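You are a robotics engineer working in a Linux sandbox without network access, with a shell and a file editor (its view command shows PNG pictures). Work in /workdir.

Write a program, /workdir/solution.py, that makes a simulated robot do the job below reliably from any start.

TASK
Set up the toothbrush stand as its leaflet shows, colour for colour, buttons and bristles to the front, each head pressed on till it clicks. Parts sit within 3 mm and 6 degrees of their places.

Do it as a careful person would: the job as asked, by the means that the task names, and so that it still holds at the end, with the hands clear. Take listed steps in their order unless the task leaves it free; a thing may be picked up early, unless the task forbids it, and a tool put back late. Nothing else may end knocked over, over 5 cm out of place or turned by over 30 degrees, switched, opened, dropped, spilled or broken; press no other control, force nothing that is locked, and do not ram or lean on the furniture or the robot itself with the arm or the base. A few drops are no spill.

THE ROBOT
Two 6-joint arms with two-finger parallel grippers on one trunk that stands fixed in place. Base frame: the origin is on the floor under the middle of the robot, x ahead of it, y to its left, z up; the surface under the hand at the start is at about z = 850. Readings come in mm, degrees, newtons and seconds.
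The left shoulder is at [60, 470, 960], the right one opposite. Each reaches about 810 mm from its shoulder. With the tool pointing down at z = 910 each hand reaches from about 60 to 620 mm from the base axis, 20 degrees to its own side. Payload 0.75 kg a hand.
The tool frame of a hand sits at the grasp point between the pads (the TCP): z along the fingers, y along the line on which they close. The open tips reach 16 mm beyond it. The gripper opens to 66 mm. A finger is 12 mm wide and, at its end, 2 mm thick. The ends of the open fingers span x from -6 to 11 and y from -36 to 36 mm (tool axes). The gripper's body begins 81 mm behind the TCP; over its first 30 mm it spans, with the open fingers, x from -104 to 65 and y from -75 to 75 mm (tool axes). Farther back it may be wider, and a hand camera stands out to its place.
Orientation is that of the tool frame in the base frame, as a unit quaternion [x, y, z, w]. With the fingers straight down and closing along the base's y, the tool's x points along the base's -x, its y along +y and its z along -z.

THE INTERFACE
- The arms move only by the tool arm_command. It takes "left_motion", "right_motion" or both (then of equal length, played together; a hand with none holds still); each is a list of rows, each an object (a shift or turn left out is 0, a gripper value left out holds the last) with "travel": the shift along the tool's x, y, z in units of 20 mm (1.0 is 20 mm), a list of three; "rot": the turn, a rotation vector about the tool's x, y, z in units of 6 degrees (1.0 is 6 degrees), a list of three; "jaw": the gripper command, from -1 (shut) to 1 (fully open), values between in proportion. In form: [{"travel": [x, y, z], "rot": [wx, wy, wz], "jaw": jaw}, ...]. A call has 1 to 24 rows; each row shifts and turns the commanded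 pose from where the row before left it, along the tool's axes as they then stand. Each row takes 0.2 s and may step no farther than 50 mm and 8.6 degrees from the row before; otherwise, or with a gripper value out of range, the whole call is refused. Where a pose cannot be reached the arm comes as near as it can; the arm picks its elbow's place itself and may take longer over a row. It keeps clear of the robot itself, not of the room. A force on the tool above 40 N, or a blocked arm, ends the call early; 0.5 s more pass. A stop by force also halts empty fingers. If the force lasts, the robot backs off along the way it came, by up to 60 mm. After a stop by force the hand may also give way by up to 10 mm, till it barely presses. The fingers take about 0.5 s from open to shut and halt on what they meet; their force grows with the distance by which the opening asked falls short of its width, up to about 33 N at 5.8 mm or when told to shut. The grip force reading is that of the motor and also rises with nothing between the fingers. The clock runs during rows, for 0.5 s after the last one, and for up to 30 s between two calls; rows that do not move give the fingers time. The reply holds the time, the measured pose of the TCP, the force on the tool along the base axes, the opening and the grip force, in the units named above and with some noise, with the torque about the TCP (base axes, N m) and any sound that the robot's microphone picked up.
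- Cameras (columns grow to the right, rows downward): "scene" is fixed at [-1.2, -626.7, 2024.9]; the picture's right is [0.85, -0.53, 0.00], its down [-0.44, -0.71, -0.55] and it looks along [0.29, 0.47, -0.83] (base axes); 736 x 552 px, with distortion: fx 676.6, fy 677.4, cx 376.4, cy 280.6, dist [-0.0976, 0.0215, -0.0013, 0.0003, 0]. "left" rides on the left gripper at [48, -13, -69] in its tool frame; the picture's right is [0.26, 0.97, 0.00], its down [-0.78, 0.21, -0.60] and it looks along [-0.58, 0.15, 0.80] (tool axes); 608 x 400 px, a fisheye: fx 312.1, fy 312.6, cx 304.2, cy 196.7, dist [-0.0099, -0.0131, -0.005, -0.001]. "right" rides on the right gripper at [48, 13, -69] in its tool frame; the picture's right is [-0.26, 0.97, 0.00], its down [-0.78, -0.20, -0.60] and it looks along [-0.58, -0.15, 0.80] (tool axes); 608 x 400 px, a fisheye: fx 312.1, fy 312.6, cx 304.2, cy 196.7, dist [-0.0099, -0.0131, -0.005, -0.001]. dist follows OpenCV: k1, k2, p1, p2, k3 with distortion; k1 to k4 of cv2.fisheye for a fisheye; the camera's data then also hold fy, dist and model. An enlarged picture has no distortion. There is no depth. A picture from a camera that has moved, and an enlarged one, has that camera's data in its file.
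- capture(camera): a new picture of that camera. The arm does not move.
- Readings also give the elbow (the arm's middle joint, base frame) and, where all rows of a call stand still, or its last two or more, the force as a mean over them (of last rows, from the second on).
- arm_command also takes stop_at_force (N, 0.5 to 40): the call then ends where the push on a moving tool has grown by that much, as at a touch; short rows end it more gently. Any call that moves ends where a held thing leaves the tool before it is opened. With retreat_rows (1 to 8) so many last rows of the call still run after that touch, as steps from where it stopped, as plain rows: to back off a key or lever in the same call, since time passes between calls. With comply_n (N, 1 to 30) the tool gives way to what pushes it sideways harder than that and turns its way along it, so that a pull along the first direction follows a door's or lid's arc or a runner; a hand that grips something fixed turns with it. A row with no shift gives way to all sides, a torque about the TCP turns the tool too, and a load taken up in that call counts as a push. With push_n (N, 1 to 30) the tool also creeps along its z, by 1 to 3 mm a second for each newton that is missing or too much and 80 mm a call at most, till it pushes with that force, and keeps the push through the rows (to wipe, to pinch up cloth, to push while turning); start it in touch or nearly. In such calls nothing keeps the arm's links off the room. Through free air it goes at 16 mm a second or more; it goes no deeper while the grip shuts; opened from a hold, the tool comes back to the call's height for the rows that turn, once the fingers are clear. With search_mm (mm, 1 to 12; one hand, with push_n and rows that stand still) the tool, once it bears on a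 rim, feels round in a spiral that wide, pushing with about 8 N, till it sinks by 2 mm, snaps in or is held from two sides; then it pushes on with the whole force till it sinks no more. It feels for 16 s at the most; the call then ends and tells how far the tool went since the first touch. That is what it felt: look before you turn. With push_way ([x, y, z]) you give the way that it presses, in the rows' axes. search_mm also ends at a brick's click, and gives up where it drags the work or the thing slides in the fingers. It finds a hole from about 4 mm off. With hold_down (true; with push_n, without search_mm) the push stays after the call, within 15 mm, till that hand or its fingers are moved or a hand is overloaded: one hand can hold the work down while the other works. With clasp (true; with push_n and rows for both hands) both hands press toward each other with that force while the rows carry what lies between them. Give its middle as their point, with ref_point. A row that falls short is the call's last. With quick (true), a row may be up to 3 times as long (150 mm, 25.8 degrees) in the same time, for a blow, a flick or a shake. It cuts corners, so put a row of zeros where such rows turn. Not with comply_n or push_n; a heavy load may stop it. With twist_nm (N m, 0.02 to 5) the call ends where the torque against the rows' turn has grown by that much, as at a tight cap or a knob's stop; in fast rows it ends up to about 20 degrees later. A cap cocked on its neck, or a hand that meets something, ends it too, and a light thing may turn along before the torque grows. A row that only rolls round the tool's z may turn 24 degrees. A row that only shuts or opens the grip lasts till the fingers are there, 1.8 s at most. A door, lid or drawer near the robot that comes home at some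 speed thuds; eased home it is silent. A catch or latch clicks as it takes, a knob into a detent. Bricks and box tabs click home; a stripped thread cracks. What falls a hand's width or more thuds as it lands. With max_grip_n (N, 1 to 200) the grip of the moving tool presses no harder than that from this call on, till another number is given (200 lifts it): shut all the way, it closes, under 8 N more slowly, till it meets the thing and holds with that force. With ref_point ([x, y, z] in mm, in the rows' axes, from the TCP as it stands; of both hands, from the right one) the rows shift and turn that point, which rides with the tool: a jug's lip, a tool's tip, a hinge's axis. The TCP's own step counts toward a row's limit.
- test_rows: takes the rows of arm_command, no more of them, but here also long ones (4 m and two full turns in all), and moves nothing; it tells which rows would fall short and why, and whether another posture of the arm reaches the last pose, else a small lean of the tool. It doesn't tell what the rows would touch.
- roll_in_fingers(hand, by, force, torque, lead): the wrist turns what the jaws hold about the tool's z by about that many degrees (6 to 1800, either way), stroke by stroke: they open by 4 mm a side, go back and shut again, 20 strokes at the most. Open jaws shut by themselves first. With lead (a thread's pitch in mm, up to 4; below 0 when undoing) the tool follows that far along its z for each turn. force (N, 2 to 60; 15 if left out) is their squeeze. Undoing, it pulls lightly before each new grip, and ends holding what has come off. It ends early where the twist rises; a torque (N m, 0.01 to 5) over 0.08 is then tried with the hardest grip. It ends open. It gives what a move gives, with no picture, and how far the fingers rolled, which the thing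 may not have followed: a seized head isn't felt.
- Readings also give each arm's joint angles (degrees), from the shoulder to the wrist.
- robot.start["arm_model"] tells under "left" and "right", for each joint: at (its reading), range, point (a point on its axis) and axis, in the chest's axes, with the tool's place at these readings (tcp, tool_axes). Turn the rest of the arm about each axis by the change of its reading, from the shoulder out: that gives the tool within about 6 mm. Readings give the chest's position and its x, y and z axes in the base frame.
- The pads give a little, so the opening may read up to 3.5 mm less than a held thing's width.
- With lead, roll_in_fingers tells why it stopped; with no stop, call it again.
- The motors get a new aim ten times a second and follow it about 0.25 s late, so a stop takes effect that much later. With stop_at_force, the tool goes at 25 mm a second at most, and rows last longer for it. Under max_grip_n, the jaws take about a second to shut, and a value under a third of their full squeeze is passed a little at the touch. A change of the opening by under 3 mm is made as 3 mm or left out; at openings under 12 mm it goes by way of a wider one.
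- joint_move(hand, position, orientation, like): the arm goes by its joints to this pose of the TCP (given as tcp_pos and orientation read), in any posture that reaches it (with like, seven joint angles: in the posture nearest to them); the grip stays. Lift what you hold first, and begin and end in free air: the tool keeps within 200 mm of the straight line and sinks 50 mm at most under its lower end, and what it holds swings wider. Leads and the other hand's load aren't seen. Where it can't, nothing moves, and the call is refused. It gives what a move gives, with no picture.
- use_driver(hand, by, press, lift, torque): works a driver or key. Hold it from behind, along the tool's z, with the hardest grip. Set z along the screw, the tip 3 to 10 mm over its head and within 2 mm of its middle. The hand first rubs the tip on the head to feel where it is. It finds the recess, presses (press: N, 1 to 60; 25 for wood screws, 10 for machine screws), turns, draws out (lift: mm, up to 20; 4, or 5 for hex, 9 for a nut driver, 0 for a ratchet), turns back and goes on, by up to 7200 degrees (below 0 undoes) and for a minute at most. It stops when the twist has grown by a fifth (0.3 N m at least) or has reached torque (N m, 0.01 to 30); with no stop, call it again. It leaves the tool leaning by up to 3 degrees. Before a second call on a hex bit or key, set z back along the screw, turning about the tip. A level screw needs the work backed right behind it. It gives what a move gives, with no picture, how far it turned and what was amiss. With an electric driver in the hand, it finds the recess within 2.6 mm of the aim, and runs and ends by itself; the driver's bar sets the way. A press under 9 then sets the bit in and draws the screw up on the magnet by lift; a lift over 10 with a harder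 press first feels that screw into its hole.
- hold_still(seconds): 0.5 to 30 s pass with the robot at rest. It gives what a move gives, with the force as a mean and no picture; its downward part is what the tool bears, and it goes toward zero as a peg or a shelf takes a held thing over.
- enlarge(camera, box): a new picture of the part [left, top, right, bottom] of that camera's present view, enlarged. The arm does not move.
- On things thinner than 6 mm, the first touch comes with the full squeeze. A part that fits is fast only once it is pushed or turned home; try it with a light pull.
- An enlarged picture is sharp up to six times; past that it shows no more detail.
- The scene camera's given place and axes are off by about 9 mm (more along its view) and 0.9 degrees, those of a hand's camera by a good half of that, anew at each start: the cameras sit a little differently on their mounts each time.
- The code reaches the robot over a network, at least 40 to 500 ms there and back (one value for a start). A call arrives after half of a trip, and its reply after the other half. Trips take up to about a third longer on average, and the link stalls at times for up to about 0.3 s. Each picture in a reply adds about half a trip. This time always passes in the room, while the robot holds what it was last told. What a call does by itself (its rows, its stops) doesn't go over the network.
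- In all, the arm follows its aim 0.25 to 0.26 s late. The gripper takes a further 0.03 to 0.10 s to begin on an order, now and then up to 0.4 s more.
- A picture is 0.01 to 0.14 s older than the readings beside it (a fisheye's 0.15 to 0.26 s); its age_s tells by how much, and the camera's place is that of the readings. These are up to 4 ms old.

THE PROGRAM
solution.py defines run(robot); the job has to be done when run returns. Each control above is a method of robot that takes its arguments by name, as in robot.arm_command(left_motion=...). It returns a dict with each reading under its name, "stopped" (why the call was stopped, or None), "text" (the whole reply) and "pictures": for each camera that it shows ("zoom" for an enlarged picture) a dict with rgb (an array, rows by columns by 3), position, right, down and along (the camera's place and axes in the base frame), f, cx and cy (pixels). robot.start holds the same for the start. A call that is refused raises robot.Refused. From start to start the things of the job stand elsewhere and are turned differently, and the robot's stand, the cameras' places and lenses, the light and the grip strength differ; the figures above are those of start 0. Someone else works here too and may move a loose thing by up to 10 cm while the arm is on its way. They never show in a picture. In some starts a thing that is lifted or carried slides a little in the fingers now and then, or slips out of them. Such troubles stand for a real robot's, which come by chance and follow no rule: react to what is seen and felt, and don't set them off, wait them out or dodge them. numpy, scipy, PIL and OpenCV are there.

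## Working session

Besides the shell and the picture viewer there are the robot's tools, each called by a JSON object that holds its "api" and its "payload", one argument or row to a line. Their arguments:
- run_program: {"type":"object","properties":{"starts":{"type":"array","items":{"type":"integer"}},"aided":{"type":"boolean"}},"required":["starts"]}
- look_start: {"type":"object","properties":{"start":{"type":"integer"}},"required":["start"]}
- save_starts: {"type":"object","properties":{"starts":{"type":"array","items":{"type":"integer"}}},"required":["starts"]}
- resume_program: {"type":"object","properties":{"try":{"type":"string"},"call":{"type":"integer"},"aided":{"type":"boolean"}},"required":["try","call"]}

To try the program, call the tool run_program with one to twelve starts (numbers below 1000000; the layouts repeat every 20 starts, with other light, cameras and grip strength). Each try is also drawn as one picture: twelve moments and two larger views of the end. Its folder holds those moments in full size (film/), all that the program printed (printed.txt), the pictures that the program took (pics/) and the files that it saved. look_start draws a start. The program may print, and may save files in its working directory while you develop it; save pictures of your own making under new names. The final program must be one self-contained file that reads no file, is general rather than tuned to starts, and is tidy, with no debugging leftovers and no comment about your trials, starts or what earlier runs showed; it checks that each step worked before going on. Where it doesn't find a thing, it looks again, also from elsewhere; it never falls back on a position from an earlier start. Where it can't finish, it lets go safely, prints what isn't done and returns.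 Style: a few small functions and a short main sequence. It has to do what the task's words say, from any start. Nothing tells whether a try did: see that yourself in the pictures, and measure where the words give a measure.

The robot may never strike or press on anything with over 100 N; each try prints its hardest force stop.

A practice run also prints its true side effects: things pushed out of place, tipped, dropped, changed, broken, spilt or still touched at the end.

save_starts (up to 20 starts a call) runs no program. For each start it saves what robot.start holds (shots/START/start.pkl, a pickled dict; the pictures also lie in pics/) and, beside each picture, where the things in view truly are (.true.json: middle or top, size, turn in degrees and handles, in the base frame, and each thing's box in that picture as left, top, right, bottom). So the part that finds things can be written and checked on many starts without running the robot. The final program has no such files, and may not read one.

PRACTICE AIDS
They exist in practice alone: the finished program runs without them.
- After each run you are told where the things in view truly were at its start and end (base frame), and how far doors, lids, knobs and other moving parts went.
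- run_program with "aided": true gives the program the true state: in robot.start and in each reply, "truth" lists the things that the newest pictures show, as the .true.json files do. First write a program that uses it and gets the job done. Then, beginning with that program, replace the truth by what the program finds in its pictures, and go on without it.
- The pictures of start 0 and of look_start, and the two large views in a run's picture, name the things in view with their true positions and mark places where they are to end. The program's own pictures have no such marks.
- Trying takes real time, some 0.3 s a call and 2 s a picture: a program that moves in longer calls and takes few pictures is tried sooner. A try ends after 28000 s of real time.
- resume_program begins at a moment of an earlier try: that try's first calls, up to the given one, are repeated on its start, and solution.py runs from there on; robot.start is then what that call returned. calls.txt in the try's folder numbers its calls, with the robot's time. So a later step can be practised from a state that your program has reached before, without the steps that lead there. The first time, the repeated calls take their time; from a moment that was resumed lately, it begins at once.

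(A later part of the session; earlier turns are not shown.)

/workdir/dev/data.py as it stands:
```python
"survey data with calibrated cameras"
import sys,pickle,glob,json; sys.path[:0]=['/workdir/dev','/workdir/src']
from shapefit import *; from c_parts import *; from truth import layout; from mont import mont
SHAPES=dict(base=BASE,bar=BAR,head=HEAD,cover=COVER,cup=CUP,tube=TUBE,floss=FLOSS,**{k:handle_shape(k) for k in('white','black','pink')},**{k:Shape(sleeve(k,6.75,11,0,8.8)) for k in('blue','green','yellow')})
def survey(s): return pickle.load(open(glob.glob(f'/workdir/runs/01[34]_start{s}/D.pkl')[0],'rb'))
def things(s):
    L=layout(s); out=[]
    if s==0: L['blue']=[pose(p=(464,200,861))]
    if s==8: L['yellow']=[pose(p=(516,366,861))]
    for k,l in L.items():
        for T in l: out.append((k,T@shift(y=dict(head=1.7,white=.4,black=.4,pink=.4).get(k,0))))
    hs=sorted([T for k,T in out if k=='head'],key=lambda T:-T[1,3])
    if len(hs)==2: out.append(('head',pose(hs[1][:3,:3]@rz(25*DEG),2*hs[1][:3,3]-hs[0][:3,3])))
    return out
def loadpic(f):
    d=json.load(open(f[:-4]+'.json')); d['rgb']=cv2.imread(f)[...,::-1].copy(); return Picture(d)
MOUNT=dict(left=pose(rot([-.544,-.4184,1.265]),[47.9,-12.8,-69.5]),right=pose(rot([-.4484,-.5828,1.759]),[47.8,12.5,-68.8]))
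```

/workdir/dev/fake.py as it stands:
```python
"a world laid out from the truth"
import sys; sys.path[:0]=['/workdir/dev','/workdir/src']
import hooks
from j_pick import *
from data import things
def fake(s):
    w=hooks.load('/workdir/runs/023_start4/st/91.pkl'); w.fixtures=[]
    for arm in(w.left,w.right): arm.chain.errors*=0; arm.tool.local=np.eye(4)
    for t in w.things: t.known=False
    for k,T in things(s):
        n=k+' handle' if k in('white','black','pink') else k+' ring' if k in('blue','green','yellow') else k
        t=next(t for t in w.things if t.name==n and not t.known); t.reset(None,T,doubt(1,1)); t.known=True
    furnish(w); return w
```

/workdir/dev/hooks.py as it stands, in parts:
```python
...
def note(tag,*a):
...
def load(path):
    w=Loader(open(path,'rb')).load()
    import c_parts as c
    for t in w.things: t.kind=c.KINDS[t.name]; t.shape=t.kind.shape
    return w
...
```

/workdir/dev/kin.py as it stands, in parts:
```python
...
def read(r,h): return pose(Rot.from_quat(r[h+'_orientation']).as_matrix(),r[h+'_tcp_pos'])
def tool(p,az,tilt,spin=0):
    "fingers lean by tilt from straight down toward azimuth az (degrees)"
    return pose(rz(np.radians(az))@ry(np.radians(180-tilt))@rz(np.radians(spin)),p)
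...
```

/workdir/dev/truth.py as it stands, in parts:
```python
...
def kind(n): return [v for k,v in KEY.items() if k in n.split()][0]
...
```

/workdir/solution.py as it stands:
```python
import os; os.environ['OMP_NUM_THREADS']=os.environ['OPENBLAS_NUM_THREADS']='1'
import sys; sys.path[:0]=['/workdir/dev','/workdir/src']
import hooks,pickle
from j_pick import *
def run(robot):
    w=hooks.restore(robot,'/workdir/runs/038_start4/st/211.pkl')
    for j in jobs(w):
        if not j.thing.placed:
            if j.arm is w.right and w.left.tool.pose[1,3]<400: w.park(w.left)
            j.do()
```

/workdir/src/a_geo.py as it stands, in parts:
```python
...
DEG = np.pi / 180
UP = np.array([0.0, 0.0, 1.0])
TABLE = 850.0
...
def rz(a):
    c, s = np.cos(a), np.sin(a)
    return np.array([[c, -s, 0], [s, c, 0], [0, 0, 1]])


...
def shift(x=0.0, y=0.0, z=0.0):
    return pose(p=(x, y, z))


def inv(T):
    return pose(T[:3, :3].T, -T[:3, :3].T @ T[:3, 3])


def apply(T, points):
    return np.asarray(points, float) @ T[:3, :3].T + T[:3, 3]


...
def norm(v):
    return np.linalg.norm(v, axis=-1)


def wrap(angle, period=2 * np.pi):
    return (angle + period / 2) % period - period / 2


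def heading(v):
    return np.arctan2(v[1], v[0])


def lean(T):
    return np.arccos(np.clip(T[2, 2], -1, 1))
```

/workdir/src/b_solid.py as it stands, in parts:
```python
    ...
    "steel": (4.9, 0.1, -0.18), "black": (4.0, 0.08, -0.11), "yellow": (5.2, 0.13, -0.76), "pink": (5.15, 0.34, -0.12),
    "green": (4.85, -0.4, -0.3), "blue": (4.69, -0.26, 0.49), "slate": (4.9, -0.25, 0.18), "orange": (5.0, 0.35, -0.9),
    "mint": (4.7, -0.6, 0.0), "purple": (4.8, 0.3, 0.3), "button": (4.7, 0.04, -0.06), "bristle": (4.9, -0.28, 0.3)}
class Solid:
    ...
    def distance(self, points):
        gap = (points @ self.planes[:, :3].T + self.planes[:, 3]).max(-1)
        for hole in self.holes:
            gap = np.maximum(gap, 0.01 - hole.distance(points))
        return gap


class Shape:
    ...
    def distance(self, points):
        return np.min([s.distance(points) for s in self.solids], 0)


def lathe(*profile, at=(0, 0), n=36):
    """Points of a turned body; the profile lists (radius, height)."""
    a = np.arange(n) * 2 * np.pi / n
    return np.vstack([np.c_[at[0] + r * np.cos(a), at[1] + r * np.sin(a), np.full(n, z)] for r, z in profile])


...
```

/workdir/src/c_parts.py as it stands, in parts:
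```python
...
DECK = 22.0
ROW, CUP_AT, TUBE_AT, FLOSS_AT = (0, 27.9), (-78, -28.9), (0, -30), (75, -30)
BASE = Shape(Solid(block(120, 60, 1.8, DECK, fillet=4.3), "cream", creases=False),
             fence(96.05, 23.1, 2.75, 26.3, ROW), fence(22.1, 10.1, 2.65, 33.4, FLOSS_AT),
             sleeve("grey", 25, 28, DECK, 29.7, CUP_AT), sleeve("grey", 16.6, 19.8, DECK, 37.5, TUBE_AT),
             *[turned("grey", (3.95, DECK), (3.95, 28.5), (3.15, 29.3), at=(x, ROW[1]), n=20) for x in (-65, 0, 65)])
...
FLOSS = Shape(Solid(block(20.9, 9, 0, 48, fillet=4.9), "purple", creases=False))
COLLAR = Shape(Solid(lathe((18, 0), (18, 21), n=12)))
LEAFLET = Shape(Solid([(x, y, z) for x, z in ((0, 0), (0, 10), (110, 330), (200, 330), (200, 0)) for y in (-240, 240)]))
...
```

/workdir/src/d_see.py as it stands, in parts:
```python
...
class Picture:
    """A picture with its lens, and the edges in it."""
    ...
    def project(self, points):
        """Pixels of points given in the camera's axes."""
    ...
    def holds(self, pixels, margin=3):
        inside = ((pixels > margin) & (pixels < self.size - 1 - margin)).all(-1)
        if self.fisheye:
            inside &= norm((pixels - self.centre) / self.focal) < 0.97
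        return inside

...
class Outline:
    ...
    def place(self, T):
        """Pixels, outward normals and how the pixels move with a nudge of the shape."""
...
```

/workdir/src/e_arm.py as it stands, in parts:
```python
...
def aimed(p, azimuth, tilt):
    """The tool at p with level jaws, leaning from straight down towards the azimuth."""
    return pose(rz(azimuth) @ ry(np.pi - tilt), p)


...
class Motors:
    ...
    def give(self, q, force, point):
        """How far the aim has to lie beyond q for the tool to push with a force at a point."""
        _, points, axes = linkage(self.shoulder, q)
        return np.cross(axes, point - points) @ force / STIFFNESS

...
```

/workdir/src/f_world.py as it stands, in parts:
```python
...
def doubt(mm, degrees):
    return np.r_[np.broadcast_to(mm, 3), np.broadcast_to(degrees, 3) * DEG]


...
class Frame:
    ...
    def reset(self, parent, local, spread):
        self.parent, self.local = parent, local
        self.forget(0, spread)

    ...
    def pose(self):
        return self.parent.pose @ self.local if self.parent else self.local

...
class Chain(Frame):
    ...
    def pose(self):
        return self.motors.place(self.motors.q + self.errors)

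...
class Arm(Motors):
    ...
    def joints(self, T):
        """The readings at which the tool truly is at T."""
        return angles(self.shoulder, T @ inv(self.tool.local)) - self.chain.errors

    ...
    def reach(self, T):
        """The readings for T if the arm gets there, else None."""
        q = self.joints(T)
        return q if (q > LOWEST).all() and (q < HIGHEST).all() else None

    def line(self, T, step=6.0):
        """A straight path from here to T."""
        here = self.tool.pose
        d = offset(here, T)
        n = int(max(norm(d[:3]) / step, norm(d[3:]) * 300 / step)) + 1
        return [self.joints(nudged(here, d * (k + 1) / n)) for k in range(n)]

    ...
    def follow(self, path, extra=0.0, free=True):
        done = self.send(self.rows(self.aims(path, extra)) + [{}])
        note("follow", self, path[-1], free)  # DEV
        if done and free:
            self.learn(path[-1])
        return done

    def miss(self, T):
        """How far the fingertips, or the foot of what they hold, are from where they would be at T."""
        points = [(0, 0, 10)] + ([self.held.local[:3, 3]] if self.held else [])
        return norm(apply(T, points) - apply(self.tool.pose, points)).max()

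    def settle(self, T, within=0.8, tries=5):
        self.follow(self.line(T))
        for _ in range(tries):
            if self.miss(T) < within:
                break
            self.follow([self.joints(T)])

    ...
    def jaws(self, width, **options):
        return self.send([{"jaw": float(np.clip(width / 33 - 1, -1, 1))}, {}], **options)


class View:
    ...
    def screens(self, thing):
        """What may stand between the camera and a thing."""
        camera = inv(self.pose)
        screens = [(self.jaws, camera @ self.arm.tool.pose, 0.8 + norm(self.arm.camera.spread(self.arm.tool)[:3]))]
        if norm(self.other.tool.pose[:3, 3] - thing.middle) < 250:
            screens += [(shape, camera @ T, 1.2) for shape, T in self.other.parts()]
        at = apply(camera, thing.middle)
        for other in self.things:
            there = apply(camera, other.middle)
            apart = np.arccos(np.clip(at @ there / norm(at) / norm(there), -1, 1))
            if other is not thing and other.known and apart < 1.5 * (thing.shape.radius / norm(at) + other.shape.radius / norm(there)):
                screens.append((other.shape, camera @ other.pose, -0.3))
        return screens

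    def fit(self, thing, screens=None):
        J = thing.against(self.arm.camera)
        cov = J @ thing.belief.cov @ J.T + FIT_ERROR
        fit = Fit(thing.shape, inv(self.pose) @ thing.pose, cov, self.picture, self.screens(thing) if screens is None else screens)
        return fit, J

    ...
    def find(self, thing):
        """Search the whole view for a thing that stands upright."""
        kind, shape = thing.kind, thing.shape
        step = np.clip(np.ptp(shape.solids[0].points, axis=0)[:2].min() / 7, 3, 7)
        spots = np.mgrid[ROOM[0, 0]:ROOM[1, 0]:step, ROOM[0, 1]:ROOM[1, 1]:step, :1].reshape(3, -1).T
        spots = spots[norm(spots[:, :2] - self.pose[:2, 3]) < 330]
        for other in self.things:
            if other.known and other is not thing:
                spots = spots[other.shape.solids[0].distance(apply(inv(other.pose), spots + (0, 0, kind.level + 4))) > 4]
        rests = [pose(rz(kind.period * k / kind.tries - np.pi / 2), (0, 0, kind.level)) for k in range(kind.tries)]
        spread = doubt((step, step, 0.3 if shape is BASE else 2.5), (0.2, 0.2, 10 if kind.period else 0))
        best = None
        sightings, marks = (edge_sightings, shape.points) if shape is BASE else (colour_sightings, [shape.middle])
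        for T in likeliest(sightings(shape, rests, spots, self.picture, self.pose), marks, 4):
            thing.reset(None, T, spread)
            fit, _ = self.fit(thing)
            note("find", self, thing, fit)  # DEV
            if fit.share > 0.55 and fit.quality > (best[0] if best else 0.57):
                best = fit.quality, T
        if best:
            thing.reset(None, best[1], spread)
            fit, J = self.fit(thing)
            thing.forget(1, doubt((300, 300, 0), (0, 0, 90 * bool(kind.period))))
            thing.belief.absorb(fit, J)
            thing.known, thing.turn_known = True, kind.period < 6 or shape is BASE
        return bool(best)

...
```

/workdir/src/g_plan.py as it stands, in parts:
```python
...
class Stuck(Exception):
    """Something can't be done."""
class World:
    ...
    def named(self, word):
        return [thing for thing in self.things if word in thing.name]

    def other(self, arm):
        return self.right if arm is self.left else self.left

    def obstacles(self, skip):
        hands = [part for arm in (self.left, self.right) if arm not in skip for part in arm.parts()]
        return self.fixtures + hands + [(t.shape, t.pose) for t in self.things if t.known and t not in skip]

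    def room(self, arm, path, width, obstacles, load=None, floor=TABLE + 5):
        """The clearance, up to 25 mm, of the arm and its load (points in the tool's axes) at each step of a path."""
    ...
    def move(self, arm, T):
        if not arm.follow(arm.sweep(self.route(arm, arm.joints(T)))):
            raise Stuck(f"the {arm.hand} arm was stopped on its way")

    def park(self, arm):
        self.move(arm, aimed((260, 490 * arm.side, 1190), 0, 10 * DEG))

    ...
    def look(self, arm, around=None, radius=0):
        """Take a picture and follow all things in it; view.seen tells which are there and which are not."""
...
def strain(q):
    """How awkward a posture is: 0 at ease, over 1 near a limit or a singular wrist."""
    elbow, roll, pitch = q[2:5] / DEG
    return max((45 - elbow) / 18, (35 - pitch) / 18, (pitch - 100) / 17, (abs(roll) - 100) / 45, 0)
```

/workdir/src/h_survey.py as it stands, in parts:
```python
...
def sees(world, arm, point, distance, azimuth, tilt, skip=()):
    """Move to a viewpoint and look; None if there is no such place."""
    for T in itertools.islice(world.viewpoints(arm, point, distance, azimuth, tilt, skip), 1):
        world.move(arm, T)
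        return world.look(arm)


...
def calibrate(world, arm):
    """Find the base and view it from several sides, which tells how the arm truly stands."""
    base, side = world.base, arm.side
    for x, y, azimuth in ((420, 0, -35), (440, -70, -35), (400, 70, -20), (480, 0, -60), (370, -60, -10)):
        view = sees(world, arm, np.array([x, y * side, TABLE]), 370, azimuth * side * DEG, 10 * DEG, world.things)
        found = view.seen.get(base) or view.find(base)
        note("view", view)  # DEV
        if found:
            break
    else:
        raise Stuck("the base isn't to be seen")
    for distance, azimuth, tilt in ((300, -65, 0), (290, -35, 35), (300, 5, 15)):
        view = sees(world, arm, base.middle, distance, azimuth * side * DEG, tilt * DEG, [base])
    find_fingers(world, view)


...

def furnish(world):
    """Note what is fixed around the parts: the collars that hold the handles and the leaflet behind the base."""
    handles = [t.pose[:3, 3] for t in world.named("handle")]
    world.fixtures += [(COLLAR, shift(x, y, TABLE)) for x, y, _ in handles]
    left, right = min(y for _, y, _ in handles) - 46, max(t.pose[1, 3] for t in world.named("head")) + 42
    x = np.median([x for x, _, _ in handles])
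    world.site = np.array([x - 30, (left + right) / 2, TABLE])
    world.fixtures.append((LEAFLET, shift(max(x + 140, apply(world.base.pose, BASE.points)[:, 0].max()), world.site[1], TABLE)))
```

View /workdir/tmp/m.png

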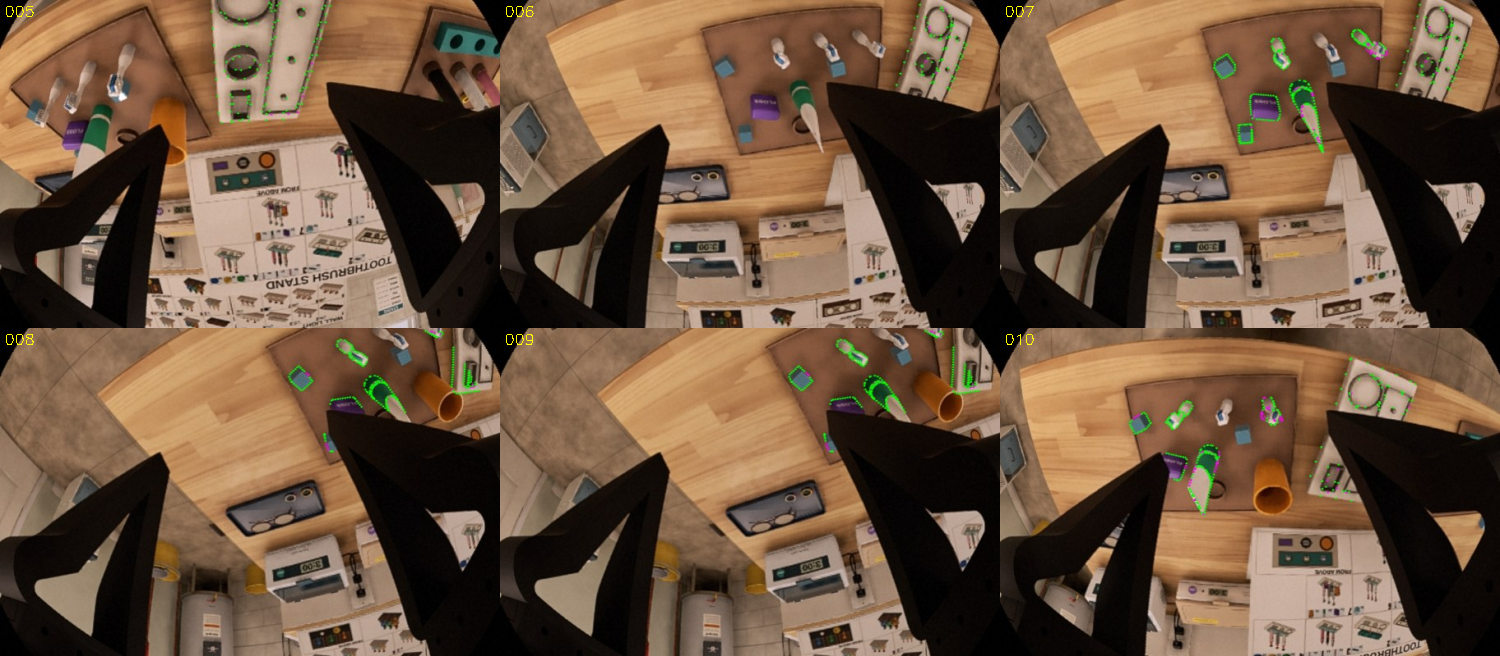

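```bash
cd /workdir; export OMP_NUM_THREADS=1 OPENBLAS_NUM_THREADS=1; ls runs/021_start2/st runs/021_start2/pics | head -40 | tr '\n' ' '; cat > tmp/u1.py <<'E'
import sys; sys.path[:0]=['/workdir/dev']
from fake import *
from data import loadpic
import glob
w=hooks.load('/workdir/runs/021_start2/st/43.pkl')
print([(t.name,t.pose[:2,3].round()) for t in w.things if t.known and t.name in('tube','floss','cover','head')])
print([(k,T[:2,3]) for k,T in things(2) if k in('tube','floss','cover','head','cup')])
for f in sorted(glob.glob('runs/021_start2/pics/*right.png'))[:10]:
    p=loadpic(f); u=p.project(apply(inv(p.place),[(532,-104,890)]))[0]
    if p.holds(u): print(f,u,np.round(p.smooth[int(u[1]),int(u[0])],2).tolist())
E
python tmp/u1.py; cat tmp/c2.py | head -40
```

```text
runs/021_start2/pics: 000_left.json 000_left.png 000_right.json 000_right.png 000_scene.json 000_scene.png 004_right.json 004_right.png 007_right.json 007_right.png 010_right.json 010_right.png 012_right.json 012_right.png 015_right.json 015_right.png 017_right.json 017_right.png 020_right.json 020_right.png 023_right.json 023_right.png 026_right.json 026_right.png 028_right.json 028_right.png 031_right.json 031_right.png 033_right.json 033_right.png 037_left.json 037_left.png 040_left.json 040_left.png 043_left.json 043_left.png 046_left.json 046_left.png 048_left.json [('tube', array([ 506., -209.])), ('floss', array([ 518., -268.])), ('head', array([ 425., -242.])), ('cover', array([ 448., -318.])), ('head', array([ 416., -122.])), ('cover', array([ 577., -304.])), ('head', array([ 414., -123.])), ('cover', array([ 578., -303.]))]
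[('cover', array([ 580., -297.])), ('cover', array([ 464., -152.])), ('cover', array([ 451., -313.])), ('cup', array([ 532., -104.])), ('tube', array([ 506., -205.])), ('floss', array([ 520., -263.])), ('head', array([ 415.65, -118.41])), ('head', array([ 421.59, -178.39])), ('head', array([ 427.52, -238.37]))]
runs/021_start2/pics/000_right.png [303.36 277.38] [4.829999923706055, 0.46000000834465027, -1.0]
runs/021_start2/pics/004_right.png [213.26 150.69] [4.809999942779541, 0.4699999988079071, -1.0499999523162842]
runs/021_start2/pics/007_right.png [152.83  51.36] [5.110000133514404, 0.33000001311302185, -0.8100000023841858]
runs/021_start2/pics/010_right.png [155.57 133.65] [4.800000190734863, 0.47999998927116394, -1.0800000429153442]
runs/021_start2/pics/012_right.png [202.74 162.19] [4.769999980926514, 0.44999998807907104, -0.9200000166893005]
runs/021_start2/pics/015_right.png [447.04 122.6 ] [3.6700000762939453, 0.15000000596046448, -0.1899999976158142]
runs/021_start2/pics/017_right.png [530.42  60.58] [4.550000190734863, 0.47999998927116394, -0.8799999952316284]
runs/021_start2/pics/020_right.png [336.27 182.83] [4.699999809265137, 0.47999998927116394, -1.059999942779541]
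runs/021_start2/pics/023_right.png [467.13 133.91] [3.6700000762939453, 0.15000000596046448, -0.20000000298023224]
import sys; sys.path[:0]=['/workdir/dev']
from data import *
S,CAM=pickle.load(open('tmp/colours.pkl','rb'))
im=np.full((800,1600,3),128,np.uint8)
for (c,k),v in S.items():
    v=np.array(v)
    if len(v)==0: continue
    t=np.log(v[:,:3]+30.)@np.array([[0.3, 0.9, -0.45], [0.5, -0.9, -0.45], [0.2, 0, 0.9]])
    print(c,k,np.median(t,0),(np.percentile(t,84,0)-np.percentile(t,16,0))/2,'between',np.std([np.median(t[v[:,3]==i],0) for i in set(v[:,3]) if (v[:,3]==i).sum()>10],0))
    for a,x in list(zip(t,v))[::3]:
        col=tuple(int(q) for q in x[2::-1]); cv2.circle(im,(int(400+a[1]*300),int(400-a[2]*350)),1,col,-1); cv2.circle(im,(int(1200+a[2]*300),int(400-(a[0]-4.7)*350)),1,col,-1)
cv2.imwrite('tmp/m1.png',im)
```

```bash
cd /workdir; export OMP_NUM_THREADS=1 OPENBLAS_NUM_THREADS=1; python tmp/c2.py | grep -i cup; cat > tmp/u2.py <<'E'
import sys; sys.path[:0]=['/workdir/dev']
from data import *
tiles=[]
for s in range(20):
    L=things(s); c=np.mean([T[:3,3] for k,T in L if k in('tube','cup','floss','cover','head')],0); t=[T for k,T in L if k=='tube'][0][:3,3]
    best=None
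    for hand,q,r,d in survey(s):
        if hand!='right': continue
        p=Picture(d); u=p.project(apply(inv(p.place),[c]))[0]; sc=np.hypot(u[0]-304,(u[1]-120)*1.5)
        if best is None or sc<best[0]: best=sc,p
    p=best[1]; v,u=np.mgrid[-150:150,-170:170]; P=np.dstack([c[0]-v*1.0,c[1]-u*1.0,0*u+858.])
    im=cv2.remap(p.rgb,p.project(apply(inv(p.place),P)).astype(np.float32),None,cv2.INTER_LINEAR)[...,::-1].copy()
    cv2.putText(im,str(s),(5,20),0,.7,(0,255,255),2); tiles.append(im)
cv2.imwrite('tmp/m.png',np.vstack([np.hstack(tiles[i:i+5]) for i in range(0,20,5)]))
E
python tmp/u2.py
```

```text
orange cup [ 4.9   0.35 -0.95] [0.13 0.04 0.02] between nan
numpy/_core/_methods.py:222: RuntimeWarning: Degrees of freedom <= 0 for slice
  ret = _var(a, axis=axis, dtype=dtype, out=out, ddof=ddof,
numpy/_core/_methods.py:180: RuntimeWarning: invalid value encountered in divide
  arrmean = um.true_divide(arrmean, div, out=arrmean,
numpy/_core/_methods.py:214: RuntimeWarning: invalid value encountered in scalar divide
  ret = ret.dtype.type(ret / rcount)
```

View /workdir/tmp/m.png

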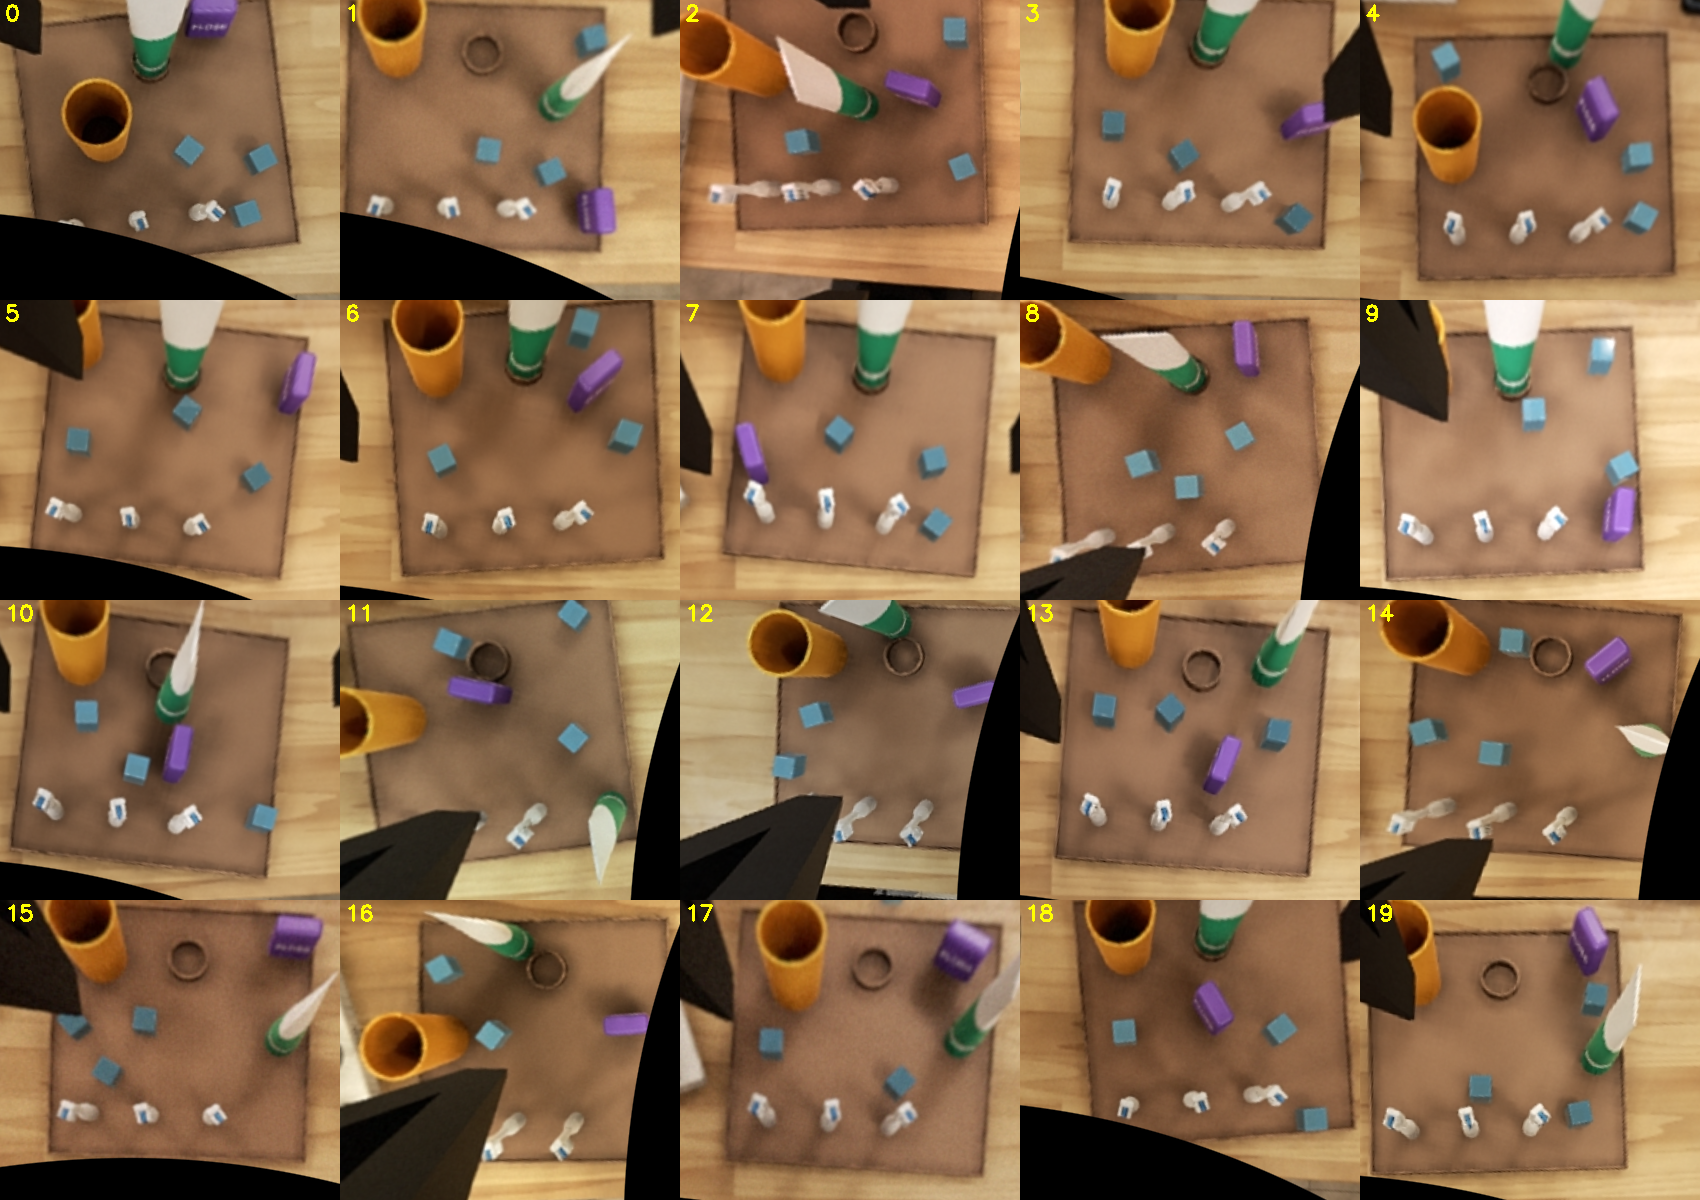

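```bash
cd /workdir; export OMP_NUM_THREADS=1 OPENBLAS_NUM_THREADS=1; cat > tmp/u3.py <<'E'
import sys; sys.path[:0]=['/workdir/dev']
from data import *
def frame(s):
    L=things(s); hs=np.array(sorted([T[:3,3] for k,T in L if k=='head'],key=lambda p:p[1])); t=[T for k,T in L if k=='tube'][0][:3,3]
    return pose(rz(heading(hs[2]-hs[0])-np.pi/2),hs.mean(0)),t
for s in (0,3,5,6,7,8,9,18):
    F,t=frame(s); print(s,apply(inv(F),t),F[2,3])
tiles=[]
for s in (1,13,15,17,19):
    F,t=frame(s); c=apply(F,(144,-28,0))
    for hand,q,r,d in survey(s):
        if hand!='right': continue
        p=Picture(d); u=p.project(apply(inv(p.place),[c]))[0]; v=c-p.place[:3,3]
        if not p.holds(u,40) or -v[2]/norm(v)>.85 or len(tiles)>=8: continue
        im=cv2.resize(p.rgb[int(u[1])-35:int(u[1])+35,int(u[0])-35:int(u[0])+35,::-1],None,fx=5,fy=5,interpolation=cv2.INTER_CUBIC)
        for x in p.project(apply(inv(p.place),c+lathe((20,0),(20,10),n=16))): cv2.circle(im,tuple(((x-u.astype(int)+35.5)*5).astype(int)),1,(0,255,0),-1)
        tiles.append(im)
cv2.imwrite('tmp/m.png',np.vstack([np.hstack(tiles[i:i+4]) for i in range(0,len(tiles)//4*4,4)]))
E
python tmp/u3.py
```

```text
0 [154.09 -32.78   0.  ] 855.0
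3 [154.33 -33.55   0.  ] 855.0
5 [153.86 -33.43   0.  ] 855.0
6 [153.74 -34.2    0.  ] 855.0
7 [154.12 -31.44   0.  ] 855.0
8 [153.75 -32.58   0.  ] 855.0
9 [154.33 -33.55   0.  ] 855.0
18 [154.69 -31.14   0.  ] 855.0
```

View /workdir/tmp/m.png

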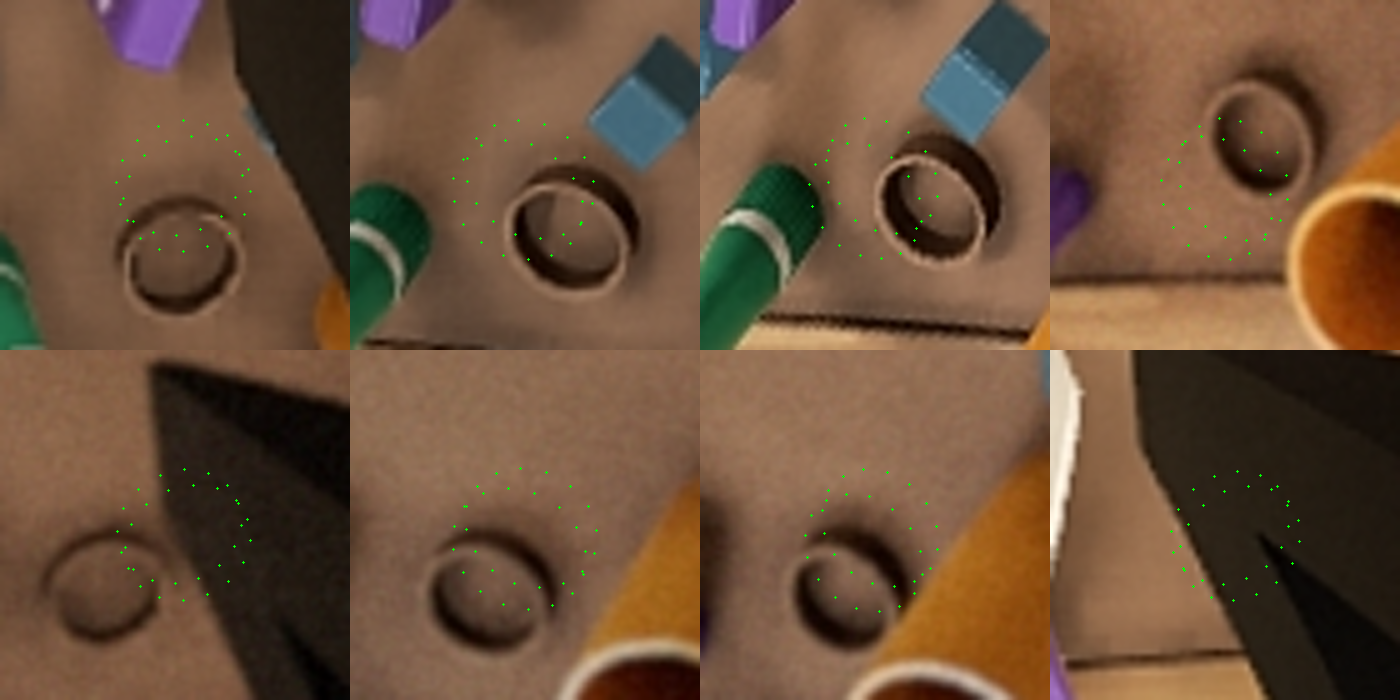

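```bash
cd /workdir; cat > src/i_base.py <<'E'
from h_survey import *  # DEV

# ---------------------------------------------------------------- facing the base towards the robot

FACING = -np.pi / 2
DRAG, DOWN = 10.0, 2.5  # N that it takes to slide the base, and that keep the fingers from riding up


def across(at, height, side, tilt):
    """The hand in the base's axes, with its lowest corners across a pocket."""
    return aimed((*at, DECK + height), side * DEG, tilt * DEG) @ shift(-7.2, 0, -16.5)


def stroke(world, holds, width, poses, leads, push):
    """Take the base through as many of the poses as the best of the holds allows; the hand turns ahead by the leads."""
    base = world.base
    riders = [t for t in world.things if t.parent is base]
    others, best = world.obstacles([world.left, world.right, base, *riders]), (2, None)

    def free(arm, T, hand):
        q = arm.reach(T @ hand)
        near = others + [(t.shape, T @ t.local) for t in riders]
        return q is not None and strain(q) < 0.7 and world.room(arm, [q], width, near)[0] > 4

    for arm, hold in itertools.product((world.left, world.right), holds):
        hands = [shift(z=45) @ hold] + [pose(rz(lead) @ hold[:3, :3], hold[:3, 3]) for lead in leads]
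        steps = list(itertools.takewhile(lambda s: free(arm, *s), zip(poses[:1] + poses, hands)))
        path = [arm.joints(T @ hand) for T, hand in steps]
        if path:
            merit = len(path) - max(map(strain, path)) - 10 * abs(lean(hold) - 155 * DEG)
            best = max(best, (merit, (arm, hold, path[1:])), key=lambda b: b[0])
    if not best[1]:
        raise Stuck("the base's pockets are out of reach")
    arm, hold, path = best[1]
    note("stroke", arm.hand, round(heading(hold[:, 2]) / DEG), round(180 - lean(hold) / DEG), len(path), len(poses))  # DEV
    world.park(world.other(arm))
    arm.jaws(width)
    world.move(arm, shift(z=45) @ base.pose @ hold)
    for height in (16, 0):
        world.look(arm)
        arm.settle(shift(z=height) @ base.pose @ hold, 1.2, 3)
    arm.jaws(0, max_grip_n=200)
    note("grip", arm.width)  # DEV
    arm.follow(path, [arm.give(q, push - DOWN * UP, arm.place(q)[:3, 3]) for q in path], free=False)
    base.reset(None, poses[len(path) - 1], doubt((8, 8, 0.3), (0.1, 0.1, 8)))
    arm.follow(arm.line(base.pose @ hold), free=False)
    arm.jaws(width)
    arm.follow(arm.line(shift(z=50) @ arm.tool.pose, 12))
    see_base(world, arm)


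def see_base(world, arm):
    for azimuth in (-40, -10, -70):
        view = sees(world, arm, world.base.middle, 300, azimuth * arm.side * DEG, 20 * DEG, world.things)
        if view and (view.seen[world.base] or view.find(world.base)):
            note("base", world.base.pose[:3, 3], heading(world.base.pose[:, 0]) / DEG)  # DEV
            return
    raise Stuck("the base isn't to be seen")


def slide_base(world, to):
    """Draw the base to a place by the tube's socket."""
    holds = [across(TUBE_AT, 5, side, tilt) for side in range(0, 360, 20) for tilt in (15, 25, 35, 45)]
    for _ in range(3):
        way = to - world.base.pose[:3, 3]
        if norm(way) < 16:
            return
        poses = [shift(*way * s) @ world.base.pose for s in np.linspace(0, 1, int(norm(way) / 6) + 3)]
        stroke(world, holds, 54, poses, np.zeros(len(poses)), DRAG * way / norm(way))


def turn_base(world):
    """Turn the base to face the robot, with the fingers on the floss pocket like a spanner on a nut."""
    holds = [across(FLOSS_AT, 1.5, side, tilt) for side in (0, 180) for tilt in (10, 18, 25, 32, 40)]
    for _ in range(9):
        turn = wrap(FACING - heading(world.base.pose[:, 0]))
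        if abs(turn) < 8 * DEG:
            return
        slide_base(world, world.pivot)
        turn = wrap(FACING - heading(world.base.pose[:, 0]))
        turns = np.r_[np.zeros(4), np.linspace(0, min(abs(turn), 60 * DEG), int(min(abs(turn) / DEG, 60) / 4) + 2)]
        leads = np.minimum(np.minimum(5 * np.arange(len(turns)), 20) * DEG + turns / 2, 32 * DEG)
        poses = [world.base.pose @ pose(rz(np.sign(turn) * a)) for a in turns]
        stroke(world, holds, 40, poses, np.sign(turn) * leads, 0 * UP)
E
python - <<'E'
import re
def sub(f,a,b):
    s=open(f).read(); assert s.count(a)==1,(f,a,s.count(a)); open(f,'w').write(s.replace(a,b))
sub('src/b_solid.py','"orange": (5.0, 0.35, -0.9)','"orange": (4.88, 0.39, -0.96)')
sub('src/c_parts.py','lathe((18, 0), (18, 21), n=12)','lathe((19, 0), (19, 19), n=12)')
sub('src/f_world.py','''        for other in self.things:
            if other.known and other is not thing:
                spots = spots[other.shape.solids[0].distance(apply(inv(other.pose), spots + (0, 0, kind.level + 4))) > 4]
''','''        bodies = [(t.shape.solids[0], inv(t.pose)) for t in self.things if t.known and t is not thing]

        def vacant(points):
            return np.min([np.full(len(points), 9.0)] + [body.distance(apply(T, points)) for body, T in bodies], 0) > 4

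        spots = spots[vacant(spots + (0, 0, kind.level + 4))]
''')
sub('src/f_world.py','''            if fit.share > 0.55 and fit.quality > (best[0] if best else 0.57):''','''            if fit.share > 0.55 and fit.quality > (best[0] if best else 0.57) and vacant(apply(self.pose @ fit.T, [8 * UP]))[0]:''')
sub('src/g_plan.py','''        self.move(arm, aimed((260, 490 * arm.side, 1190), 0, 10 * DEG))''','''        T = aimed((260, 490 * arm.side, 1190), 0, 10 * DEG)
        if arm.miss(T) > 40:
            self.move(arm, T)''')
s=open('src/h_survey.py').read()
s=s[:s.index('def furnish')]+'''def furnish(world):
    """Work out from the parts where the trays' collars and the leaflet stand, and where the base has room."""
    if not all(t.known for t in world.named("handle") + world.named("head")):
        raise Stuck("not all handles and heads are to be seen")
    handles, heads = (np.array(sorted((t.pose[:3, 3] for t in world.named(word)), key=lambda p: p[1])) for word in ("handle", "head"))
    collar = heads.mean(0) + rz(heading(heads[2] - heads[0])) @ (-33, -154, 0)
    world.fixtures += [(COLLAR, shift(x, y, TABLE)) for x, y, _ in [*handles, collar]]
    x, left, right = np.median(handles[:, 0]), handles[0, 1] - 46, heads[2, 1] + 42
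    middle, spare = (left + right) / 2, max((left - right) / 2 - BASE.radius - 14, 0)
    y = np.clip(-25, middle - spare, middle + spare)
    world.pivot, world.site = np.array([x - 20, middle, TABLE]), np.array([x - 80, y, TABLE])
    world.fixtures.append((LEAFLET, shift(max(x + 140, apply(world.base.pose, BASE.points)[:, 0].max()), middle, TABLE)))
'''
open('src/h_survey.py','w').write(s)
E
grep -n "stroke\|grip\|go" runs/018_start4/log.txt | tail -5 | cut -c1-200; cat runs/018_start4/solution.py | tail -22
```

```text
42:[51]   go [473.   9. 904.] miss [ -1.8   2.5 -11.6] dq [-0.03  0.63  0.75  0.3  -0.27  0.34] F [-1.  0. -9.] w 38.1 contact
44:[53]   go [473.   9. 910.] miss [ -3.2   4.7 -16.8] dq [-0.02  0.94  0.93  0.62  0.19  0.4 ] F [ -4.   4. -12.] w 38.1 contact
49:[56]   go [472.   8. 902.] miss [5.2 3.  1.3] dq [ 1.76 -1.57  2.68 -3.83 -4.14 10.08] F [-1.  1.  0.] w 0.0 contact
52:[58]   go [477.  11. 894.] miss [ 1.9 -2.1  6.3] dq [-0.03 -0.14 -0.75  0.15  0.21 -0.14] F [ 1. -2.  4.] w 0.0 contact
53:[60]   go [479.  10. 950.] miss [ 1.1  0.4 -4.6] dq [ 0.06  0.58 -0.25  0.15  0.12 -0.28] F [ 0.  0. -3.] w 53.9 
        T=aimed(apply(base.pose,(*TUBE_AT,DECK+2)),az,tilt)
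        low=apply(T,[(7.2-2.3,0,8)])[0]-T[:3,3]
        return shift(0,0,-low[2]+z)@T@shift(-2.3,0,-8.5)
    az0=heading(base.middle-arm.shoulder)-35*DEG; tilt=30*DEG
    T=hand(az0,tilt); note('strain',strain(arm.joints(T)),arm.joints(T)/DEG)
    w.move(arm,T@shift(0,0,-60)); w.look(arm)
    arm.jaws(54); arm.settle(hand(az0,tilt,22)); w.look(arm)
    arm.settle(hand(az0,tilt)); w.look(arm)
    arm.jaws(0); note('width',arm.width,arm.heard)
    base.attach(arm.tool); base.loosen(1,(0.1,0.1,1)); w.look(arm); note('rel',offset(np.eye(4),base.local))
    note('mark',w,'gripped')
    S=arm.tool.pose; c=apply(base.pose,(*TUBE_AT,0)); L0=base.local
    for dz in (4,8,12,18):
        arm.follow(arm.line(shift(0,0,dz)@S),free=False)
        r=w.robot.hold_still(seconds=0.5); note('force',r['left_force'],r['left_wrist_torque'])
    base.loosen(3,4); w.look(arm); note('base',base.pose[:3,3],lean(base.pose)/DEG,offset(L0,base.local)/doubt(1,1))
    path=[arm.joints(shift(*c)@pose(rz(a*DEG))@shift(*-c)@shift(0,0,10)@S) for a in range(0,71,3)]
    arm.follow(path,free=False)
    base.loosen(5,(3,3,12)); w.look(arm); note('base',base.pose[:3,3],lean(base.pose)/DEG,offset(L0,base.local)/doubt(1,1))
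    arm.follow(arm.line(shift(0,0,-10)@arm.tool.pose),free=False)
    arm.jaws(54); base.attach(None); base.loosen(4,4)
    arm.follow(arm.line(shift(0,0,50)@arm.tool.pose)); w.look(arm)
```

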